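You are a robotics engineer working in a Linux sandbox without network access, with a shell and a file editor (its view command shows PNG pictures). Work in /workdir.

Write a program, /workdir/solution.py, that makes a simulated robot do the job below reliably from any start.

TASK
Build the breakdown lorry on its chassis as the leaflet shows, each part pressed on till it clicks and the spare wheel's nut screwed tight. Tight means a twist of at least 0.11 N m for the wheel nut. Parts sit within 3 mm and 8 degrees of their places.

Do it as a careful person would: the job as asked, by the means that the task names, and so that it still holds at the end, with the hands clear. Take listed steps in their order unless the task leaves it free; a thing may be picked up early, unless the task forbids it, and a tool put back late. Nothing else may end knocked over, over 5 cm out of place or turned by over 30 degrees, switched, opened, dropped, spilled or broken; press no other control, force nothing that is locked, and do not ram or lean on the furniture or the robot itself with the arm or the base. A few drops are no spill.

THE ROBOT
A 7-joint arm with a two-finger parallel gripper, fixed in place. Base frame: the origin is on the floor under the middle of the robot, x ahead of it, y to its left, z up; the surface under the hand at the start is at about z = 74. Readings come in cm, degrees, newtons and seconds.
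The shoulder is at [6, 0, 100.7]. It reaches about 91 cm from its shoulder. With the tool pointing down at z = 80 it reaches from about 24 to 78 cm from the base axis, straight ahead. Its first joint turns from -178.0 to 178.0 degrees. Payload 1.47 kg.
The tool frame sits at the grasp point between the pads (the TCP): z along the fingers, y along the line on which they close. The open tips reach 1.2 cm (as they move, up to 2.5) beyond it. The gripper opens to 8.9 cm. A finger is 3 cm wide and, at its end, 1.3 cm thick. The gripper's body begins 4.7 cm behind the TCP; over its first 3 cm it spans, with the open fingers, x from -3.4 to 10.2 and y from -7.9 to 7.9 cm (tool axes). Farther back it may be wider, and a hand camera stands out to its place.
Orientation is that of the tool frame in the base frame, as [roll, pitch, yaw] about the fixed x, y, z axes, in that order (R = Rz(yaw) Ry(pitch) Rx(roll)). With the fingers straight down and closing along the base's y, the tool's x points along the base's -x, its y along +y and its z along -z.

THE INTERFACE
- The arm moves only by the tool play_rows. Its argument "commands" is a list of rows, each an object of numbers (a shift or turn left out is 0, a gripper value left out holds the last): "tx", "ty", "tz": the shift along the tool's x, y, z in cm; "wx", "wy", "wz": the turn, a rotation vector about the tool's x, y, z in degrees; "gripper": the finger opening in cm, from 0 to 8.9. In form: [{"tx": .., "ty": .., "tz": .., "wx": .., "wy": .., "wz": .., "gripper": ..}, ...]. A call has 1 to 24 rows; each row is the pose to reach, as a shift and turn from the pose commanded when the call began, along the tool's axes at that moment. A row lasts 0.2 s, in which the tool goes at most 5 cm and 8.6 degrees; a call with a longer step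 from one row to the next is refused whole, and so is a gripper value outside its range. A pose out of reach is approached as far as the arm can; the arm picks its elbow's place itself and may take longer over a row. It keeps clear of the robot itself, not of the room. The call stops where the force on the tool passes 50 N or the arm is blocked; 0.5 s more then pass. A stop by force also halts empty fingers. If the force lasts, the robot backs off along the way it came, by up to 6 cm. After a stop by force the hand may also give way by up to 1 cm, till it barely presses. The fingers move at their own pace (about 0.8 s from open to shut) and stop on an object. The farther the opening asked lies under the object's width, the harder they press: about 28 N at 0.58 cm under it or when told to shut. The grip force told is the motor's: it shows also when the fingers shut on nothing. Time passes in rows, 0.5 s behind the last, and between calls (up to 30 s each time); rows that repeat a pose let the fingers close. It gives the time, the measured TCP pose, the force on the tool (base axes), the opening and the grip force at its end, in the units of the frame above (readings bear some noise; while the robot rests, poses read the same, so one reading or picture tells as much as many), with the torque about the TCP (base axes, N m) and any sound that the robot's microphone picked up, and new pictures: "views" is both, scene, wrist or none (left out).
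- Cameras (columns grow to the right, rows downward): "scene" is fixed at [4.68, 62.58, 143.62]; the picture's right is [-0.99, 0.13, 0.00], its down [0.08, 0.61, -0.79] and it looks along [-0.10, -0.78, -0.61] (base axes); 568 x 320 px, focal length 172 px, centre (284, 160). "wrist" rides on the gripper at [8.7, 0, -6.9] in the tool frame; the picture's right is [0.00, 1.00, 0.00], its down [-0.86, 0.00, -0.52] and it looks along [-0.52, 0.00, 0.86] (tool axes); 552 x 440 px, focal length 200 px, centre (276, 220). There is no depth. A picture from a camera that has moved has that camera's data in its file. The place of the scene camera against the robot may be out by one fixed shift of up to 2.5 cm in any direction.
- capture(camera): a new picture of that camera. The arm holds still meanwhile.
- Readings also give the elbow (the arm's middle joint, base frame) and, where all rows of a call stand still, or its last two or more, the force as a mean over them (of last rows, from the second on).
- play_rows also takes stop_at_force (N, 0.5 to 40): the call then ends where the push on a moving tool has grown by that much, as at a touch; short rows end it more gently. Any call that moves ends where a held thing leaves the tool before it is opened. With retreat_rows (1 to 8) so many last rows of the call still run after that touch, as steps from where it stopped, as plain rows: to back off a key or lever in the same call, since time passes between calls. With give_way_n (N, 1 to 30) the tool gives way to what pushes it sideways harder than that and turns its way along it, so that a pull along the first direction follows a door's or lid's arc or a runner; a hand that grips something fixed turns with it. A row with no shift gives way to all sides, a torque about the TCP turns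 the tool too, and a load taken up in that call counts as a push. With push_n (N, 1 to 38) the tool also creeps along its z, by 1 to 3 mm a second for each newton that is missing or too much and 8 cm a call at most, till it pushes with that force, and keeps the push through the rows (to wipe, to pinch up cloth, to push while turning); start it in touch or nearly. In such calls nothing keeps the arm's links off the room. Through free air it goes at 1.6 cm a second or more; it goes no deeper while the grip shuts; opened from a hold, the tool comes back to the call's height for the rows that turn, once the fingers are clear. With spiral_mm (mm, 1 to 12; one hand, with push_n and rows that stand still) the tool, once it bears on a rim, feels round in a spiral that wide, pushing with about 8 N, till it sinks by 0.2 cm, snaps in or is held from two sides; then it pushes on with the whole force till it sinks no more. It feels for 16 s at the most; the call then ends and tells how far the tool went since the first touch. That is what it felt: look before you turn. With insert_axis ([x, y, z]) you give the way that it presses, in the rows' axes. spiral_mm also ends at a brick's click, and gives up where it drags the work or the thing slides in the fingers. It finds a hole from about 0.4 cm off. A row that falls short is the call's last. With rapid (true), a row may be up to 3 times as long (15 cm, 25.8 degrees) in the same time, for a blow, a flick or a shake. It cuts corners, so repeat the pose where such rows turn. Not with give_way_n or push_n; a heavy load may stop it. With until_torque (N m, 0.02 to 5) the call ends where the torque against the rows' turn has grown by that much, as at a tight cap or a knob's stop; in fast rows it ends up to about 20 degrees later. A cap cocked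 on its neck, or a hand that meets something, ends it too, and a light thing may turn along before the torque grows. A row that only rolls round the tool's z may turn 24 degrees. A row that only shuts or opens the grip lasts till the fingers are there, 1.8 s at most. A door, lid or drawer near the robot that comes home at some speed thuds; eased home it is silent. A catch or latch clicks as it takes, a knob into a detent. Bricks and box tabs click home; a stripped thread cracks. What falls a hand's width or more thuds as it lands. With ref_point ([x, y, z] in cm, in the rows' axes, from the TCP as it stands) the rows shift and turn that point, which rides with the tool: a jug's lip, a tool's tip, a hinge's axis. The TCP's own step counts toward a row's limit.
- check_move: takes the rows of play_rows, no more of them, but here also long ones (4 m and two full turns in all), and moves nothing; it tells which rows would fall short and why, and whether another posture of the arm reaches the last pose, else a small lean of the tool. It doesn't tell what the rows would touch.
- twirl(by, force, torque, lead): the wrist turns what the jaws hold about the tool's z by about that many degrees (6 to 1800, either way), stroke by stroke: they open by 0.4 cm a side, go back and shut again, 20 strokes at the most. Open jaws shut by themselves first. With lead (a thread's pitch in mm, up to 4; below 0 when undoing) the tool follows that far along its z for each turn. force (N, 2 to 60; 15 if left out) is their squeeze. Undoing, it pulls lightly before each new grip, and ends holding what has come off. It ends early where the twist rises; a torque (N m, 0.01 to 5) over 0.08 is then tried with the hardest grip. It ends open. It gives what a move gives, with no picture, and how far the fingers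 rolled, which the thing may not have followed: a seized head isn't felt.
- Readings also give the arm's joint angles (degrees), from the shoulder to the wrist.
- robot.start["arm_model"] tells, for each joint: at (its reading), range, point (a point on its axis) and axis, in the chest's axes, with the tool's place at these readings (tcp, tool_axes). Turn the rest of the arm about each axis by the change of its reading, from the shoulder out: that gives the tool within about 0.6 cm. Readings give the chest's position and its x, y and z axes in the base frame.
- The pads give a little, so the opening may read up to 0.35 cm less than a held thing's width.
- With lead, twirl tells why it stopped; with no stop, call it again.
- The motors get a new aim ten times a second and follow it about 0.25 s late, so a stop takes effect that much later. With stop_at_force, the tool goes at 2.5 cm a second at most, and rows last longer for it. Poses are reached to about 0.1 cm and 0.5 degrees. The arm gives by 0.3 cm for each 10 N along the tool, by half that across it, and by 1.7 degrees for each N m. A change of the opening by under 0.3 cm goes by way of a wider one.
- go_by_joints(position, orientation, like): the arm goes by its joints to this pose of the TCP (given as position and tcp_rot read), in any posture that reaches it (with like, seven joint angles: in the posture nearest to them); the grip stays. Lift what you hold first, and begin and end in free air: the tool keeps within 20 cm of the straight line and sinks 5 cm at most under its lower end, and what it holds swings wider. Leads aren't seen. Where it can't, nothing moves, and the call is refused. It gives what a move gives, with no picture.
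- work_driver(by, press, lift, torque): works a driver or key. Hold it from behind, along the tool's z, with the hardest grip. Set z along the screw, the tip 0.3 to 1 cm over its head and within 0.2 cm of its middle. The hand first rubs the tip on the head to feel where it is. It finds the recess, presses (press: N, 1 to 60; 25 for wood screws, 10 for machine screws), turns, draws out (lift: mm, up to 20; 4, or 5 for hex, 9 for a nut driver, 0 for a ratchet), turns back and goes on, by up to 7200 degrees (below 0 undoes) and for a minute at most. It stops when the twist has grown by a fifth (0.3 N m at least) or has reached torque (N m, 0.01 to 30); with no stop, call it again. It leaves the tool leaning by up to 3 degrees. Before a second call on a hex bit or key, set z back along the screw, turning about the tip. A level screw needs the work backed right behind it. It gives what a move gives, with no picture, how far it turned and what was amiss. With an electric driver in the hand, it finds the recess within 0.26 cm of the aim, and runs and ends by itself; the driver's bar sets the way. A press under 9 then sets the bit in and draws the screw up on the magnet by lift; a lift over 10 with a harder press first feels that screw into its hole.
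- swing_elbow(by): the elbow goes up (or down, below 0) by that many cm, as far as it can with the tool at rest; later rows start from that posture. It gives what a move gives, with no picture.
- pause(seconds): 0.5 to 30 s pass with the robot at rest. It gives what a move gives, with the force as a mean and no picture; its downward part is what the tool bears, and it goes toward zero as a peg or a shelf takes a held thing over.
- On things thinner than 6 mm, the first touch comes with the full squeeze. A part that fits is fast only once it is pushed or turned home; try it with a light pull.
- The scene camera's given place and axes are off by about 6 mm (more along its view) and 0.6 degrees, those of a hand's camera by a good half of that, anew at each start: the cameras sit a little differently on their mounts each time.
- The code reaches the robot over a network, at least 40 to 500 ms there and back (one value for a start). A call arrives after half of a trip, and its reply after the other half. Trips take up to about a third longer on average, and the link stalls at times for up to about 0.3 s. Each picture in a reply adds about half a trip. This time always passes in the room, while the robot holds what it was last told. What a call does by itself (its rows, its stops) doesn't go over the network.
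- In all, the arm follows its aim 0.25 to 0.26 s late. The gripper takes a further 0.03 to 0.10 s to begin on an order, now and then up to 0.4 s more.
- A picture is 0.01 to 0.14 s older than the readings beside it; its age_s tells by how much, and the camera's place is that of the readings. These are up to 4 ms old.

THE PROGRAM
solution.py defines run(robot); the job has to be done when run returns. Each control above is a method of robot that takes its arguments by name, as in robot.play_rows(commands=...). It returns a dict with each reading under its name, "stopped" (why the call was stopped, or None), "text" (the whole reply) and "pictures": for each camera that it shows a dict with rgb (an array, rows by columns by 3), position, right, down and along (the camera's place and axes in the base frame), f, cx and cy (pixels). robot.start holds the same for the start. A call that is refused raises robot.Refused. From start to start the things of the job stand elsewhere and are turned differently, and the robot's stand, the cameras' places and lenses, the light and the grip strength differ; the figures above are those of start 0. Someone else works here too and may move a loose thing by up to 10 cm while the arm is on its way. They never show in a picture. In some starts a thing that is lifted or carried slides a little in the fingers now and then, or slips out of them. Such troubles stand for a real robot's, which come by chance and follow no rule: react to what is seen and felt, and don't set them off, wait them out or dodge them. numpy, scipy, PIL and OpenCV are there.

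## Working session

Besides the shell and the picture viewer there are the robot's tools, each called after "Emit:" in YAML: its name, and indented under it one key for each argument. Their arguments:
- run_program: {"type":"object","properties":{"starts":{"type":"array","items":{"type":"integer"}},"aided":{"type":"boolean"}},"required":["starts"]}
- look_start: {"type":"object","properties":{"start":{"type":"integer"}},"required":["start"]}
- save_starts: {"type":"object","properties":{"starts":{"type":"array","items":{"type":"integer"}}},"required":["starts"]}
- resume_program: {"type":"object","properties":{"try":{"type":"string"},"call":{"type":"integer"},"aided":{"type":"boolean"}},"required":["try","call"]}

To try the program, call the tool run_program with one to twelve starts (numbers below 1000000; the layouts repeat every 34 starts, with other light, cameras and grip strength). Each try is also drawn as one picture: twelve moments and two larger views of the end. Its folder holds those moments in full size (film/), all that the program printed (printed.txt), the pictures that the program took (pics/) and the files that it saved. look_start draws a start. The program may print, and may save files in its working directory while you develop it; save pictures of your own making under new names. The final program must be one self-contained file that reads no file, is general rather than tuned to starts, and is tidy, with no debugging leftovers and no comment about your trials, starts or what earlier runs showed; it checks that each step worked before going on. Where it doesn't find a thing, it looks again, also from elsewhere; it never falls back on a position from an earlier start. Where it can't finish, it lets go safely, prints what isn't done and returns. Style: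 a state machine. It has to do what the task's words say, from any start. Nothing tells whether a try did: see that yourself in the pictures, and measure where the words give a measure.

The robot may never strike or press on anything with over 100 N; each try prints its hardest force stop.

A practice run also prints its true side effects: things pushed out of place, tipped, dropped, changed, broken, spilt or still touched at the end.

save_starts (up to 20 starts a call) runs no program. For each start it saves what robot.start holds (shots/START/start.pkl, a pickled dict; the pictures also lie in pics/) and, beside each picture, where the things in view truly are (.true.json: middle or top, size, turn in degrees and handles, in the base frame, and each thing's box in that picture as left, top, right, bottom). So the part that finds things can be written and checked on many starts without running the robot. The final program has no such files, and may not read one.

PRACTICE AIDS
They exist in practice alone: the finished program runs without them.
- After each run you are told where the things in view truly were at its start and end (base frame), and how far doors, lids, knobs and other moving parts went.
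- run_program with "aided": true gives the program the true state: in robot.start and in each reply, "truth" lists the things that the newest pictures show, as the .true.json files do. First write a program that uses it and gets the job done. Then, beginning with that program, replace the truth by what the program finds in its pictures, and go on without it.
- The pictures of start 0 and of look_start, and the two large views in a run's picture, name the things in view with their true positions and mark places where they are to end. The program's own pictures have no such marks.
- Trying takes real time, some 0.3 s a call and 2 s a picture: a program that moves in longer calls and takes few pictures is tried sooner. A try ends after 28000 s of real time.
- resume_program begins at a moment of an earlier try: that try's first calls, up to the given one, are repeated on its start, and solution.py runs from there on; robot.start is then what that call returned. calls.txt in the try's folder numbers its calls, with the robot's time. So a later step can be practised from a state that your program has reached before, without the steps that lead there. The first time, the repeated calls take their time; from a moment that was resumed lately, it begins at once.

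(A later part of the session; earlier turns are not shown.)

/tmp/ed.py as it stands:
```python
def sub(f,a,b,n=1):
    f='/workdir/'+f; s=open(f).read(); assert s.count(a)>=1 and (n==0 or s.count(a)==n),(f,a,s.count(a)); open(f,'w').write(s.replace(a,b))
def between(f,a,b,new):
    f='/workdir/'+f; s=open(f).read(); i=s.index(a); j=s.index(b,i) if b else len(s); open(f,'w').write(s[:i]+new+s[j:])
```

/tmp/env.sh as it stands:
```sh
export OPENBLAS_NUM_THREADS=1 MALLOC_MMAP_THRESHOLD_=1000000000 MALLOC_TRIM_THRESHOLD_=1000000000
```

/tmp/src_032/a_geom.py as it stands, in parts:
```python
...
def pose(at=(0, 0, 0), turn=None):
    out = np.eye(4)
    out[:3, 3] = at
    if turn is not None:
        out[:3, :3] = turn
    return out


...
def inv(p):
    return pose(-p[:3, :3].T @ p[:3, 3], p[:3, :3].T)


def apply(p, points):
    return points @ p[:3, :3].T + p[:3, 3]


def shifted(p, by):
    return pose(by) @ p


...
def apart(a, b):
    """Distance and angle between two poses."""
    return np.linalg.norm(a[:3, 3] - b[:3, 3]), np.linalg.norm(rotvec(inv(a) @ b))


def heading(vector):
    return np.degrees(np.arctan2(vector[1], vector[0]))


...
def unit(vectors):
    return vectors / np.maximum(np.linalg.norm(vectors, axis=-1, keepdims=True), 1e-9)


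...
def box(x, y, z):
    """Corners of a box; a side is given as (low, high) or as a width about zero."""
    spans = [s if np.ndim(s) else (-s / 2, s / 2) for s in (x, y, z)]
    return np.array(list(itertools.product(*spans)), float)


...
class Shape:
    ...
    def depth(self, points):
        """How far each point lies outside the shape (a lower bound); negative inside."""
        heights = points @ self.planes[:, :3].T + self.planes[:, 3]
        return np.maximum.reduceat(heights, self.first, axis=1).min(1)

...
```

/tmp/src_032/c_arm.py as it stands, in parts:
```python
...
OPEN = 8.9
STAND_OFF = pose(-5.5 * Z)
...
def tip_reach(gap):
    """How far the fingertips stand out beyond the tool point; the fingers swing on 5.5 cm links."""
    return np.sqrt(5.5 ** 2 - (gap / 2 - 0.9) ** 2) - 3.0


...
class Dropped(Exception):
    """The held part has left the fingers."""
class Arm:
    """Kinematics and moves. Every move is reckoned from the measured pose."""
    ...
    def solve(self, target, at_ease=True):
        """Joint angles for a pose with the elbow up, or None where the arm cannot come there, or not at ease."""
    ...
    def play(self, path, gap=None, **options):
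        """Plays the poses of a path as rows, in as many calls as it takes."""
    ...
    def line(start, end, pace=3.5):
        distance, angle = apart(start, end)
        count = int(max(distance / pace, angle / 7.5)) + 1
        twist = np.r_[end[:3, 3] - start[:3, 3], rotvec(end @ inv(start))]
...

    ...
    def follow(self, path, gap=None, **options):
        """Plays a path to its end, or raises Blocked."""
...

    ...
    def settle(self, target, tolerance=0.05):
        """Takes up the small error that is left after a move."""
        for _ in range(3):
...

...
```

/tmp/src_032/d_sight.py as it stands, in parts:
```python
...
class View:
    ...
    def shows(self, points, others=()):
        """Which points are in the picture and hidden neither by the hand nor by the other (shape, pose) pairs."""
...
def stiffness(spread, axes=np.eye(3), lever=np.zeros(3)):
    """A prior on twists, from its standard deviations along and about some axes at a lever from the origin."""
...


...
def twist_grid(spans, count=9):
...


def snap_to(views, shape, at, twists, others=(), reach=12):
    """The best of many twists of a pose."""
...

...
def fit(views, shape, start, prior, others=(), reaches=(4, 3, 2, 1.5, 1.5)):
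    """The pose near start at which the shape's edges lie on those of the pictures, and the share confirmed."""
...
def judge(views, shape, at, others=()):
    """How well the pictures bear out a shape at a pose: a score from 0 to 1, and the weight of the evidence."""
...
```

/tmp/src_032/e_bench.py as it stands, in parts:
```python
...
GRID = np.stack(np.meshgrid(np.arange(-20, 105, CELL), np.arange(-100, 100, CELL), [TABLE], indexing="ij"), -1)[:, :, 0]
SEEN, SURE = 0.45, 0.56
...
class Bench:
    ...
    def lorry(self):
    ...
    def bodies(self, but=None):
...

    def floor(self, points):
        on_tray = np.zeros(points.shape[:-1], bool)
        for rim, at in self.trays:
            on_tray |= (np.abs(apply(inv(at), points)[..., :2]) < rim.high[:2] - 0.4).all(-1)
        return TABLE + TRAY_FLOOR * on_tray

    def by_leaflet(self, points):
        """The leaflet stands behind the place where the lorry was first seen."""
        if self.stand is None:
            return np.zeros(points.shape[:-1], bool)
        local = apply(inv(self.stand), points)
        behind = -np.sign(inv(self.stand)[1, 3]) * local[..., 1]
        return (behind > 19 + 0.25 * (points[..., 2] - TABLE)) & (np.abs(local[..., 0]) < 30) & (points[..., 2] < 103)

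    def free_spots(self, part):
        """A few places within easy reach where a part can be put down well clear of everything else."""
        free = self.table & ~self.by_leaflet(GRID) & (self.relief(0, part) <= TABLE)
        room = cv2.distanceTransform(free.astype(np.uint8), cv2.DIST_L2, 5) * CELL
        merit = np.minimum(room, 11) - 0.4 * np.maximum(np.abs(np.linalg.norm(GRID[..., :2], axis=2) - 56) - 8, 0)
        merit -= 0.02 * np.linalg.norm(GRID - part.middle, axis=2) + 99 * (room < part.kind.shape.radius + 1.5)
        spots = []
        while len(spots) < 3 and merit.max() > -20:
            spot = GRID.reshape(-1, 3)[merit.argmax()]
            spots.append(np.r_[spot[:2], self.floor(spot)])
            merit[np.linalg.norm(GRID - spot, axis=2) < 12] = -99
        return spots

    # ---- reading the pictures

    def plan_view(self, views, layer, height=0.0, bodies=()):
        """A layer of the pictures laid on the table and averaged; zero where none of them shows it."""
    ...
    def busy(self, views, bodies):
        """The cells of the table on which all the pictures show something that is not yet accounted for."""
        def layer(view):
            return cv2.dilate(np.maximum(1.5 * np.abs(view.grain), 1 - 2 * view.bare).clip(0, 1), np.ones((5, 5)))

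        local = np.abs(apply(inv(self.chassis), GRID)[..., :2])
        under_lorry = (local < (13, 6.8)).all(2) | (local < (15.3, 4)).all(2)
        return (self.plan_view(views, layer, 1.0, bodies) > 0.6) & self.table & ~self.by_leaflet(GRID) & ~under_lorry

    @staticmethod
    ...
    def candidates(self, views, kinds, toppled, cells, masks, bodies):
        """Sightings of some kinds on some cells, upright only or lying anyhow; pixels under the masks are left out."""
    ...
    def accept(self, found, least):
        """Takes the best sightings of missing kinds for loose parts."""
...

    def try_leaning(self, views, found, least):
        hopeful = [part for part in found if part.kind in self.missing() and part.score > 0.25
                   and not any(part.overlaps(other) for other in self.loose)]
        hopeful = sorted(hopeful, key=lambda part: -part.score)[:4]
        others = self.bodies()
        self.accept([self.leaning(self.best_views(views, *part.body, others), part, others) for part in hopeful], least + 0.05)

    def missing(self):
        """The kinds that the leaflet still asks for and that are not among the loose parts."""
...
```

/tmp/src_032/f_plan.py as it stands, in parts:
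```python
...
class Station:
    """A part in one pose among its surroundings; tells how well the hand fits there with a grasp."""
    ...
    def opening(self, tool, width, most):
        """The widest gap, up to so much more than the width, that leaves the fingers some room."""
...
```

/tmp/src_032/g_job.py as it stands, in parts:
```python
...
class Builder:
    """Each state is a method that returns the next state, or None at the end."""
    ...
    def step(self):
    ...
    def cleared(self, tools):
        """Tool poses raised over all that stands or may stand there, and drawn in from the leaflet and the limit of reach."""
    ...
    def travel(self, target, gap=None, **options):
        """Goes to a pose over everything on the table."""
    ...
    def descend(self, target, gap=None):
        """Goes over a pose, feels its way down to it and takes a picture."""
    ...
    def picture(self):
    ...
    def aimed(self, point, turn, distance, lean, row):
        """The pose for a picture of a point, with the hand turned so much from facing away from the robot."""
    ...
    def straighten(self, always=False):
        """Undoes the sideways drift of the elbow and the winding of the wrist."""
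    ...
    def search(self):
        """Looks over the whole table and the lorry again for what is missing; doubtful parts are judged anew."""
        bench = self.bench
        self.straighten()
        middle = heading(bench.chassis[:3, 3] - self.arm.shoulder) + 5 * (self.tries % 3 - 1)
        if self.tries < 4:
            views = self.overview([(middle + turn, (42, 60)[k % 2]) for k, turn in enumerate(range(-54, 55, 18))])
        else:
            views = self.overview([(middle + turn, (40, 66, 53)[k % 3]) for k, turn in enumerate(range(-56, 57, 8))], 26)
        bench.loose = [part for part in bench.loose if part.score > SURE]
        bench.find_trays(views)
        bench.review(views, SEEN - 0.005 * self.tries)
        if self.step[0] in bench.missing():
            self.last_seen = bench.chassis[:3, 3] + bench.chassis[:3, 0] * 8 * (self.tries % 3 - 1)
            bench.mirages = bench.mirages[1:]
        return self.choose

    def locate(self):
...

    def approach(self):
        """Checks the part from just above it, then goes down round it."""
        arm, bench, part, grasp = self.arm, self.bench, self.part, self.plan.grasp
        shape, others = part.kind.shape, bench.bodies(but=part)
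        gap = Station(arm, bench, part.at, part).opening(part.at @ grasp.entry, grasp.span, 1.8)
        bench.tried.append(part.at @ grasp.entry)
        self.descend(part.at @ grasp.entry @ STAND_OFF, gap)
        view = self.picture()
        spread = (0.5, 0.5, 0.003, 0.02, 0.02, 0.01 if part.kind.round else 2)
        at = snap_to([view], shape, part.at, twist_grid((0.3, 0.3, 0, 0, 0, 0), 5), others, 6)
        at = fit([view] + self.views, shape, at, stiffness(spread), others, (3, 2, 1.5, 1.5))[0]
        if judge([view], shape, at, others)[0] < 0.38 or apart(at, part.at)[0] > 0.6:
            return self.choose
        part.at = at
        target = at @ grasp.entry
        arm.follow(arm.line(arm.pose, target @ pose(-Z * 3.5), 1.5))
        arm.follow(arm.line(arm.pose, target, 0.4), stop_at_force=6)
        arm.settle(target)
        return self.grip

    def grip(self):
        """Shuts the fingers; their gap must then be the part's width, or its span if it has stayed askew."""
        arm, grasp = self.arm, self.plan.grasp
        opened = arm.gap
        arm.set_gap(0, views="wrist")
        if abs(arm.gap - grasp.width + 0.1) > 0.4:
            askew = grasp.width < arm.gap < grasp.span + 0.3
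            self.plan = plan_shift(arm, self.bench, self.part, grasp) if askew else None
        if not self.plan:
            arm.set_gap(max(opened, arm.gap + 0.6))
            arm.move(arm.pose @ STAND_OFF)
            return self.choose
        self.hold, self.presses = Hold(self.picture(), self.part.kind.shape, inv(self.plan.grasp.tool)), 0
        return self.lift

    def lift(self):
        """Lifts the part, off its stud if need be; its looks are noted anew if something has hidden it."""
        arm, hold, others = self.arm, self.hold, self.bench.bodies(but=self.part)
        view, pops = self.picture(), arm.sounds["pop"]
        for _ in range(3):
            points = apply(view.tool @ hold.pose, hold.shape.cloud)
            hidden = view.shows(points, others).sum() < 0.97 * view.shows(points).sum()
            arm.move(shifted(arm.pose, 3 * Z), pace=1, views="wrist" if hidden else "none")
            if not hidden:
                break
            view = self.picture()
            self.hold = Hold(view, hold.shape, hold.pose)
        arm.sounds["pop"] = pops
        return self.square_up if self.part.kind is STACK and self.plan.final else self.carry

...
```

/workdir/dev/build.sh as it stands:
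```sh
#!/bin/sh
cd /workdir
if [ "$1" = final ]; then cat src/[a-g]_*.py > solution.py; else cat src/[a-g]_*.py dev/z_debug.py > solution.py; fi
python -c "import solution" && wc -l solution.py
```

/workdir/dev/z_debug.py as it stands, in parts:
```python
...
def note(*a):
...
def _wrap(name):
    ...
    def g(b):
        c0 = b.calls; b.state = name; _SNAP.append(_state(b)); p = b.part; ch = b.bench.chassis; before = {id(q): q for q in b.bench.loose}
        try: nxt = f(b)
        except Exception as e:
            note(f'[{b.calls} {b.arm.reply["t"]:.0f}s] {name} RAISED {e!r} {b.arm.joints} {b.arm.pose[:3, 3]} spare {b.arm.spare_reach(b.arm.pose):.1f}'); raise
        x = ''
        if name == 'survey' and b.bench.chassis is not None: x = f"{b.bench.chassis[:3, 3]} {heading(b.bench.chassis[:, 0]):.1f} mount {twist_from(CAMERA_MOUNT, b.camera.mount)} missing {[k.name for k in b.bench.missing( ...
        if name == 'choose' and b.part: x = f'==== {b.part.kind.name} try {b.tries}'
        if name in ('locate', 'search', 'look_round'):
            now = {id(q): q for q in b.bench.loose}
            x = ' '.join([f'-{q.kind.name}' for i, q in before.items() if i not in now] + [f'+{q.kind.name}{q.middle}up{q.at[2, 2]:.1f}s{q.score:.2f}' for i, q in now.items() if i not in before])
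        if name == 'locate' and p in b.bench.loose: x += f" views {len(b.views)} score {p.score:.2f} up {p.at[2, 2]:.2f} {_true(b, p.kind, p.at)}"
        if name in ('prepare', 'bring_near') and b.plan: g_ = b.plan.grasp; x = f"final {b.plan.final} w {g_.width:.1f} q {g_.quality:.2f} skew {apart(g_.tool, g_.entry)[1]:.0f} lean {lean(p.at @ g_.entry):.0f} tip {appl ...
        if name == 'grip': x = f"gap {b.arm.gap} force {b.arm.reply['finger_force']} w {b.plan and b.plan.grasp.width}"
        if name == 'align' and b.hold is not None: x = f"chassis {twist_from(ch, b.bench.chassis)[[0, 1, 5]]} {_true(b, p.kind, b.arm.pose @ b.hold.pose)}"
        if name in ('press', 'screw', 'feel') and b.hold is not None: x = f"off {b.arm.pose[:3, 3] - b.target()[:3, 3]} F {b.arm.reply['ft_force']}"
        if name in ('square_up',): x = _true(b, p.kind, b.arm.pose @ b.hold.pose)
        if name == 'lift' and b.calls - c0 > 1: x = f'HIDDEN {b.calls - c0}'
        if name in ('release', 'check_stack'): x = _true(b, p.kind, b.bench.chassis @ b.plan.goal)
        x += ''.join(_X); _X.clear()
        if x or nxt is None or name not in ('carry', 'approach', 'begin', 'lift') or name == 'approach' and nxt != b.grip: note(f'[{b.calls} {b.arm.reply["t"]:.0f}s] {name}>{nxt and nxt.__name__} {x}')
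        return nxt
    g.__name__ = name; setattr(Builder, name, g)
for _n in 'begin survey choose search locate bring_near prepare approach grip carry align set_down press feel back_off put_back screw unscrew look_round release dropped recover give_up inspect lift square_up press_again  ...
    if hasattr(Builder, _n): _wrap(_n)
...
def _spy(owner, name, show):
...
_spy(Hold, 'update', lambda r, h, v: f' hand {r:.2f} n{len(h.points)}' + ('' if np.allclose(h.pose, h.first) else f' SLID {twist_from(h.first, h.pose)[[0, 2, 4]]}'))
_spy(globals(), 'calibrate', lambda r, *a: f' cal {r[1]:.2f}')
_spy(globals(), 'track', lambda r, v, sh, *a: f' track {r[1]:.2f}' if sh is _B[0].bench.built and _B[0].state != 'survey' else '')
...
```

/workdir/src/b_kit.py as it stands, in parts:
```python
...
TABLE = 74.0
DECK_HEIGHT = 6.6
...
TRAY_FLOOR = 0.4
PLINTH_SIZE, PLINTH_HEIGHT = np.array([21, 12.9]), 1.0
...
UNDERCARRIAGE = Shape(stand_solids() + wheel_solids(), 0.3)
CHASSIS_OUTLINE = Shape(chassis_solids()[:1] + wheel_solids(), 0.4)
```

```bash
cd /workdir; . /tmp/env.sh; cat > /tmp/e2.py <<'E'
exec(open('/tmp/ed.py').read())
between('src/e_bench.py','    def floor(self, points):','    def by_leaflet','''    def floor(self, points):
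        """The height of the table, a tray or the plinth at some points."""
        slabs = [(at, rim.high[:2] - 0.4, TRAY_FLOOR) for rim, at in self.trays]
        slabs += [(at, PLINTH_SIZE / 2, PLINTH_HEIGHT) for _, at in self.lorry()[:1]]
        raised = np.zeros(points.shape[:-1])
        for at, half, height in slabs:
            raised = np.maximum(raised, height * (np.abs(apply(inv(at), points)[..., :2]) < half).all(-1))
        return TABLE + raised

    def under_lorry(self, margin=0):
        """The cells of the grid that the deck and the wheels stand over."""
        local = np.abs(apply(inv(self.chassis), GRID)[..., :2]) - margin
        return (local < (13, 6.8)).all(2) | (local < (15.3, 4)).all(2)

    def way_out(self, points):
        """The shortest shift, nearly level, that takes some points out from under the deck and the wheels."""
        local = apply(inv(self.chassis), points)

        def room(start, end):
            swept = (local + np.linspace(start, end, 12)[:, None]).reshape(-1, 3)
            return min(shape.depth(swept).min() for shape in (UNDERCARRIAGE, CHASSIS_OUTLINE))

        if local[:, 2].mean() < -1.5 and room(Z, DECK_HEIGHT * Z) < 0:
            for distance, way in itertools.product(np.arange(1, 12, 0.5), (Y, -Y, X, -X)):
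                out = distance * way + 0.4 * Z
                if room(out, out + DECK_HEIGHT * Z) > 0.25 and room(unit(out), out) > -0.2:
                    return self.chassis[:3, :3] @ out
        return np.zeros(3)

''')
sub('src/e_bench.py','''        local = np.abs(apply(inv(self.chassis), GRID)[..., :2])
        under_lorry = (local < (13, 6.8)).all(2) | (local < (15.3, 4)).all(2)
        return (self.plan_view(views, layer, 1.0, bodies) > 0.6) & self.table & ~self.by_leaflet(GRID) & ~under_lorry
''','''        return (self.plan_view(views, layer, 1.0, bodies) > 0.6) & self.table & ~self.by_leaflet(GRID) & ~self.under_lorry()
''')
sub('src/e_bench.py','''    def try_leaning(self''','''    def find_under_lorry(self, views):
        cells = GRID[self.under_lorry(margin=1.5)]
        cells[:, 2] = self.floor(cells)
        found = self.candidates(views, self.missing(), True, cells, [(self.built, self.chassis)], self.bodies())
        self.accept(found, SEEN + 0.05)
        self.try_leaning(views, found, SEEN)

    def try_leaning(self''')
sub('src/g_job.py','''        if self.step[0] in bench.missing():
            self.last_seen = bench.chassis[:3, 3] + bench.chassis[:3, 0] * 8 * (self.tries % 3 - 1)
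            bench.mirages = bench.mirages[1:]
        return self.choose
''','''        if self.step[0] not in bench.missing():
            return self.choose
        self.last_seen = bench.chassis[:3, 3] + bench.chassis[:3, 0] * 8 * (self.tries % 3 - 1)
        bench.mirages = bench.mirages[1:]
        return self.look_under

    def look_under(self):
        """Looks under the deck from both ends and both sides, from as low as the arm can come."""
        bench, views = self.bench, []
        for x, side in ((-12, 180), (-2, 110), (2, 70), (12, 0), (2, -70), (-2, -110)):
            point, bearing = apply(bench.chassis, np.array([x, 0, -4])), heading(bench.chassis[:, 0]) + side
            tools = self.cleared([self.camera.aimed(point, bearing, 20, lean, 0) for lean in range(-30, 21, 10)])
            for tool in [tool for tool in tools if self.arm.solve(tool) is not None][:1]:
                self.straighten()
                self.travel(tool, OPEN, views="wrist")
                views.append(self.picture())
        if views:
            bench.find_under_lorry(views)
        return self.choose
''')
between('src/g_job.py','    def approach(self):','    def grip(self):','''    def way_out(self):
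        """The shift that takes the part and the fingertips round it out from under the lorry; mostly none."""
        part, grasp = self.part, self.plan.grasp
        fingertips = apply(grasp.entry, box(3.0, grasp.span + 2, (0, tip_reach(grasp.width))))
        return self.bench.way_out(apply(part.at, np.vstack([part.kind.shape.cloud[::3], fingertips])))

    def approach(self):
        """Checks the part from just above it, unless the lorry hides it, then goes down round it."""
        arm, bench, part, grasp = self.arm, self.bench, self.part, self.plan.grasp
        shape, others = part.kind.shape, bench.bodies(but=part)
        gap = Station(arm, bench, part.at, part).opening(part.at @ grasp.entry, grasp.span, 1.8)
        bench.tried.append(part.at @ grasp.entry)
        self.descend(shifted(part.at @ grasp.entry @ STAND_OFF, self.way_out()), gap)
        view, points = self.picture(), apply(part.at, shape.cloud)
        if view.shows(points, bench.lorry()).sum() >= 0.5 * view.shows(points).sum():
            spread = (0.5, 0.5, 0.003, 0.02, 0.02, 0.01 if part.kind.round else 2)
            at = snap_to([view], shape, part.at, twist_grid((0.3, 0.3, 0, 0, 0, 0), 5), others, 6)
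            at = fit([view] + self.views, shape, at, stiffness(spread), others, (3, 2, 1.5, 1.5))[0]
            if judge([view], shape, at, others)[0] < 0.38 or apart(at, part.at)[0] > 0.6:
                return self.choose
            part.at = at
        target = part.at @ grasp.entry
        arm.follow(arm.line(arm.pose, shifted(target @ pose(-Z * 3.5), self.way_out()), 1.5))
        arm.follow(arm.line(arm.pose, target, 0.4), stop_at_force=6)
        arm.settle(target)
        return self.grip

''')
sub('src/g_job.py','''        view, pops = self.picture(), arm.sounds["pop"]
        for _ in range(3):
''','''        view, pops, out = self.picture(), arm.sounds["pop"], self.way_out()
        if out.any():
            arm.play(arm.line(arm.pose, shifted(arm.pose, out), 0.4), stop_at_force=8)
            self.part.at = shifted(self.part.at, out)
        for _ in range(3):
''')
sub('dev/z_debug.py',"press_again check_stack'","press_again check_stack look_under'")
sub('dev/z_debug.py',"('locate', 'search', 'look_round')","('locate', 'search', 'look_round', 'look_under')")
sub('dev/z_debug.py',"_spy(globals(), 'calibrate'","_spy(Bench, 'way_out', lambda r, *a: f' OUT {r}' if r.any() else '')\n_spy(globals(), 'calibrate'")
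E
python /tmp/e2.py; cat > dev/z_stress.py <<'E'

# ---- dev only: lets parts fall on the way, to practise the recovery
_P, _ARMED, _DONE = 0.38, [], set()
_carry, _call2 = Builder.carry, Arm.call
def _stress_carry(b):
    if not hasattr(b, 'rng'): b.rng = np.random.default_rng(int(b.arm.robot.start['pictures']['wrist']['rgb'].sum()))
    key = len(b.bench.mounted)
    if b.plan.final and key not in _DONE:
        _DONE.add(key)
        if b.rng.random() < _P: _ARMED.append(b.rng.uniform(0.35, 1.0))
    return _carry(b)
_stress_carry.__name__ = 'carry'; Builder.carry = _stress_carry
def _stress_call(self, control, **a):
    if _ARMED and control == 'play_rows':
        rows = a['commands']; k = max(int(_ARMED.pop() * len(rows)) - 1, 0)
        a['commands'] = rows[:k] + [dict(r, gripper=float(min(self.gap + 2, 8.9))) for r in (rows + rows[-1:] * 3)[k:k + 3]]
        _call2(self, control, **a); note('     ! LET FALL', self.pose[:3, 3]); raise Dropped()
    return _call2(self, control, **a)
Arm.call = _stress_call
E
sh dev/build.sh; python dev/resume.py 030_start205 48 look_round; sed -n 44,52p runs/030_start205/calls.txt | cut -c1-150
```

```text
2354 solution.py
look_round 48 0
44 189.2 s play_rows
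45 191.1 s play_rows
46 193.0 s play_rows
47 195.3 s play_rows
48 196.6 s play_rows
49 199.6 s play_rows
50 204.6 s play_rows
51 205.4 s play_rows
52 210.4 s play_rows
```

```bash
cd /workdir; . /tmp/env.sh; python - <<'E'
exec(open('/tmp/ed.py').read())
sub('src/g_job.py','shifted(target @ pose(-Z * 3.5), self.way_out())','target @ pose(-Z * 3.5)')
E
sh dev/build.sh; python dev/resume.py 030_start205 48 look_round
cat >> solution.py <<'E'
_ch = Builder.choose
def _stop(b): return None if len(b.bench.mounted) >= 1 else _ch(b)
_stop.__name__ = 'choose'; Builder.choose = _stop
E
```

```text
2354 solution.py
look_round 48 0
```

Emit:
resume_program:
  try: "030_start205"
  call: 48
  aided: true

```text
start 205: the program ran to its end; ended at 342 s after 43 calls; force stops 0; side effects: none; picture: runs/033_start205/film.png
truly, at the start (base frame, cm): spare wheel middle [39.0, -2.4, 75.0], turned 17.0 degrees; drive motor middle [41.2, 20.8, 75.4], turned 62.0 degrees; lorry bonnet middle [38.3, 33.1, 75.9], turned 141.0 degrees; front bumper middle [48.5, 35.5, 75.2], turned 21.0 degrees; dashboard middle [53.9, 41.5, 76.3], turned 2.0 degrees; lorry seat middle [46.6, 14.9, 76.0], turned -137.0 degrees; lorry seat middle [39.9, 9.0, 76.0], turned 49.0 degrees; lorry cab middle [63.6, 27.8, 78.1], turned -88.0 degrees; battery pack middle [50.0, 4.2, 75.3], turned 175.0 degrees; exhaust stack middle [48.0, -19.5, 78.3], turned -89.0 degrees; exhaust stack middle [48.0, -25.5, 78.3], turned -90.0 degrees; crane post middle [36.8, -38.8, 76.3], turned -36.0 degrees; crane jib middle [46.8, -34.7, 78.3], turned -80.0 degrees; light bar middle [66.0, -21.2, 75.3], turned 0.0 degrees; wheel nut middle [34.7, -32.9, 74.7], turned -75.0 degrees; lorry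 chassis middle [62.0, 3.0, 78.9], turned -90.0 degrees
truly, at the end (base frame, cm): spare wheel middle [39.1, -2.7, 75.0], turned 18.0 degrees; drive motor middle [41.2, 20.8, 75.4], turned 62.0 degrees; lorry bonnet middle [38.3, 33.1, 75.9], turned 141.0 degrees; front bumper middle [48.5, 35.5, 75.2], turned 21.0 degrees; dashboard middle [53.9, 41.5, 76.3], turned 2.0 degrees; lorry seat middle [46.6, 14.9, 76.0], turned -137.0 degrees; lorry seat middle [39.9, 9.0, 76.0], turned 49.0 degrees; lorry cab middle [63.6, 27.8, 78.1], turned -88.0 degrees; battery pack middle [62.0, 1.7, 81.9], turned -90.0 degrees; exhaust stack middle [48.0, -19.5, 78.3], turned -89.0 degrees; exhaust stack middle [48.0, -25.5, 78.3], turned -90.0 degrees; crane post middle [36.8, -38.8, 76.3], turned -36.0 degrees; crane jib middle [46.8, -34.7, 78.3], turned -80.0 degrees; light bar middle [66.0, -21.2, 75.3], turned 0.0 degrees; wheel nut middle [34.7, -32.9, 74.7], turned -75.0 degrees; lorry chassis middle [62.0, 3.0, 78.9], turned -90.0 degrees
The battery pack has left the fingers.
The battery pack has slid between the pads.
mounted 1 pics 18 real 129s waiting 79s
```

```bash
cd /workdir; cut -c1-200 runs/033_start205/trace.txt
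```

```text
[53 210s] look_round>choose +battery pack[48.54  7.9  75.29]up1.0s0.74
[53 210s] choose>locate ==== battery pack try 3
[56 224s] locate>prepare -seat +seat[39.85  8.97 75.99]up1.0s0.79 views 2 score 0.74 up -1.00 mid-true [ 0.04 -0.03  0.01] tilt 180 lead 143
[56 224s] prepare>approach final False w 3.4 q 0.00 skew 0 lean 20 tip [ 0.1  -0.    1.58]
[63 255s] approach>grip  above 0.67
[64 257s] grip>lift gap 3.4 force 27.7 w 3.4
     ! 66 carry stopped in row 9: the held thing left the tool;  thud [-1.6, -0.5, -1.3] [56.43, -9.28, 87.83] LEFT
[66 262s] carry RAISED Dropped() [ 21.8  17.5 -29.7 113.1  -5.1  53.7  93.5] [56.43 -9.28 87.83] spare 19.0
[67 263s] dropped>look_round 
[72 277s] look_round>choose +battery pack[ 42.16 -15.73  75.29]up1.0s0.58
[72 277s] choose>locate ==== battery pack try 4
[75 291s] locate>prepare  views 2 score 0.68 up 0.90 est-true [ 0.49 -0.23  0.81] 0.3 tilt 26 lead 183
[75 291s] prepare>approach final True w 2.6 q 1.01 skew 0 lean 6 tip [ 0.   -0.06  1.15]
[79 314s] approach>grip  above 0.67
[80 316s] grip>lift gap 2.6 force 27.5 w 2.6
[83 323s] align>press chassis [-0.03  0.02 -0.01] est-true [ 0.25 -0.03  0.29] -0.1 tilt 1 hand 0.79 n859 SLID [ 0.22  0.68 -1.  ] track 0.61
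     ! 88 press stopped in row 10: the force on the tool changed None [-0.7, 1.1, 1.0] [62.71, 1.71, 85.63] 
[88 332s] press>feel off [0.03 0.03 0.81] F [-0.7, 1.1, 1.0]
     ! 89 feel stopped in row 2: it sank and bears again, or is snap [0.7, 0.4, 1.4] [63.08, 1.64, 85.03] 
[89 336s] feel>release off [ 0.4  -0.04  0.21] F [0.7, 0.4, 1.4]
[91 342s] release>choose est-true [-0.07 -0.02  0.  ] -0.1 tilt 0 shown 0.62
```

```bash
cd /workdir; . /tmp/env.sh; sh dev/build.sh; cat dev/z_stress.py >> solution.py; python -c "import solution"; cat dev/summ.py
```

```text
2354 solution.py
# summ.py batch: statistics and the unusual lines of the traces
import sys,glob,re,collections,numpy as np
np.set_printoptions(precision=2,suppress=True,linewidth=200)
S=collections.defaultdict(list)
for f in sorted(glob.glob(f'/workdir/runs/{sys.argv[1]}_start*/trace.txt')):
    run=f.split('start')[1].split('/')[0]; kind=''; odd=[]
    for l in open(f):
        m=re.search(r'==== (.*) try (\d+)',l)
        if m: kind=m[1]
        for key in('score','above','hand','track','shown','cal'):
            for x in re.findall(rf' {key} (-?[\d.]+)',l): S[key].append((float(x),run,kind))
        x=re.findall(r' lead (-?[\d.]+|inf)',l)
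        if x: S['lead'].append((float(x[-1]),run,kind))
        if re.search(r'RAISED|>(bring_near|back_off|put_back|search|look_round|set_down|unscrew|survey|give_up)|(grip|prepare)>choose|LEFT| pop|! \d+ (release|approach|carry|lift) stop|press_again|thud|crack|Traceback|askew|check_stack>prepare',l) and 'begin' not in l:
            odd.append(f'  {kind}: '+re.sub(r'\s+',' ',l)[:170])
    if len(sys.argv)>2 and (run in sys.argv[2:] or 'all' in sys.argv): print(run); print('\n'.join(odd[:25]))
for k,v in S.items():
    v.sort(); print(k,len(v),np.percentile([x[0] for x in v],[10,50]),[f'{a:g} {r} {n}' for a,r,n in v[:5]])
```

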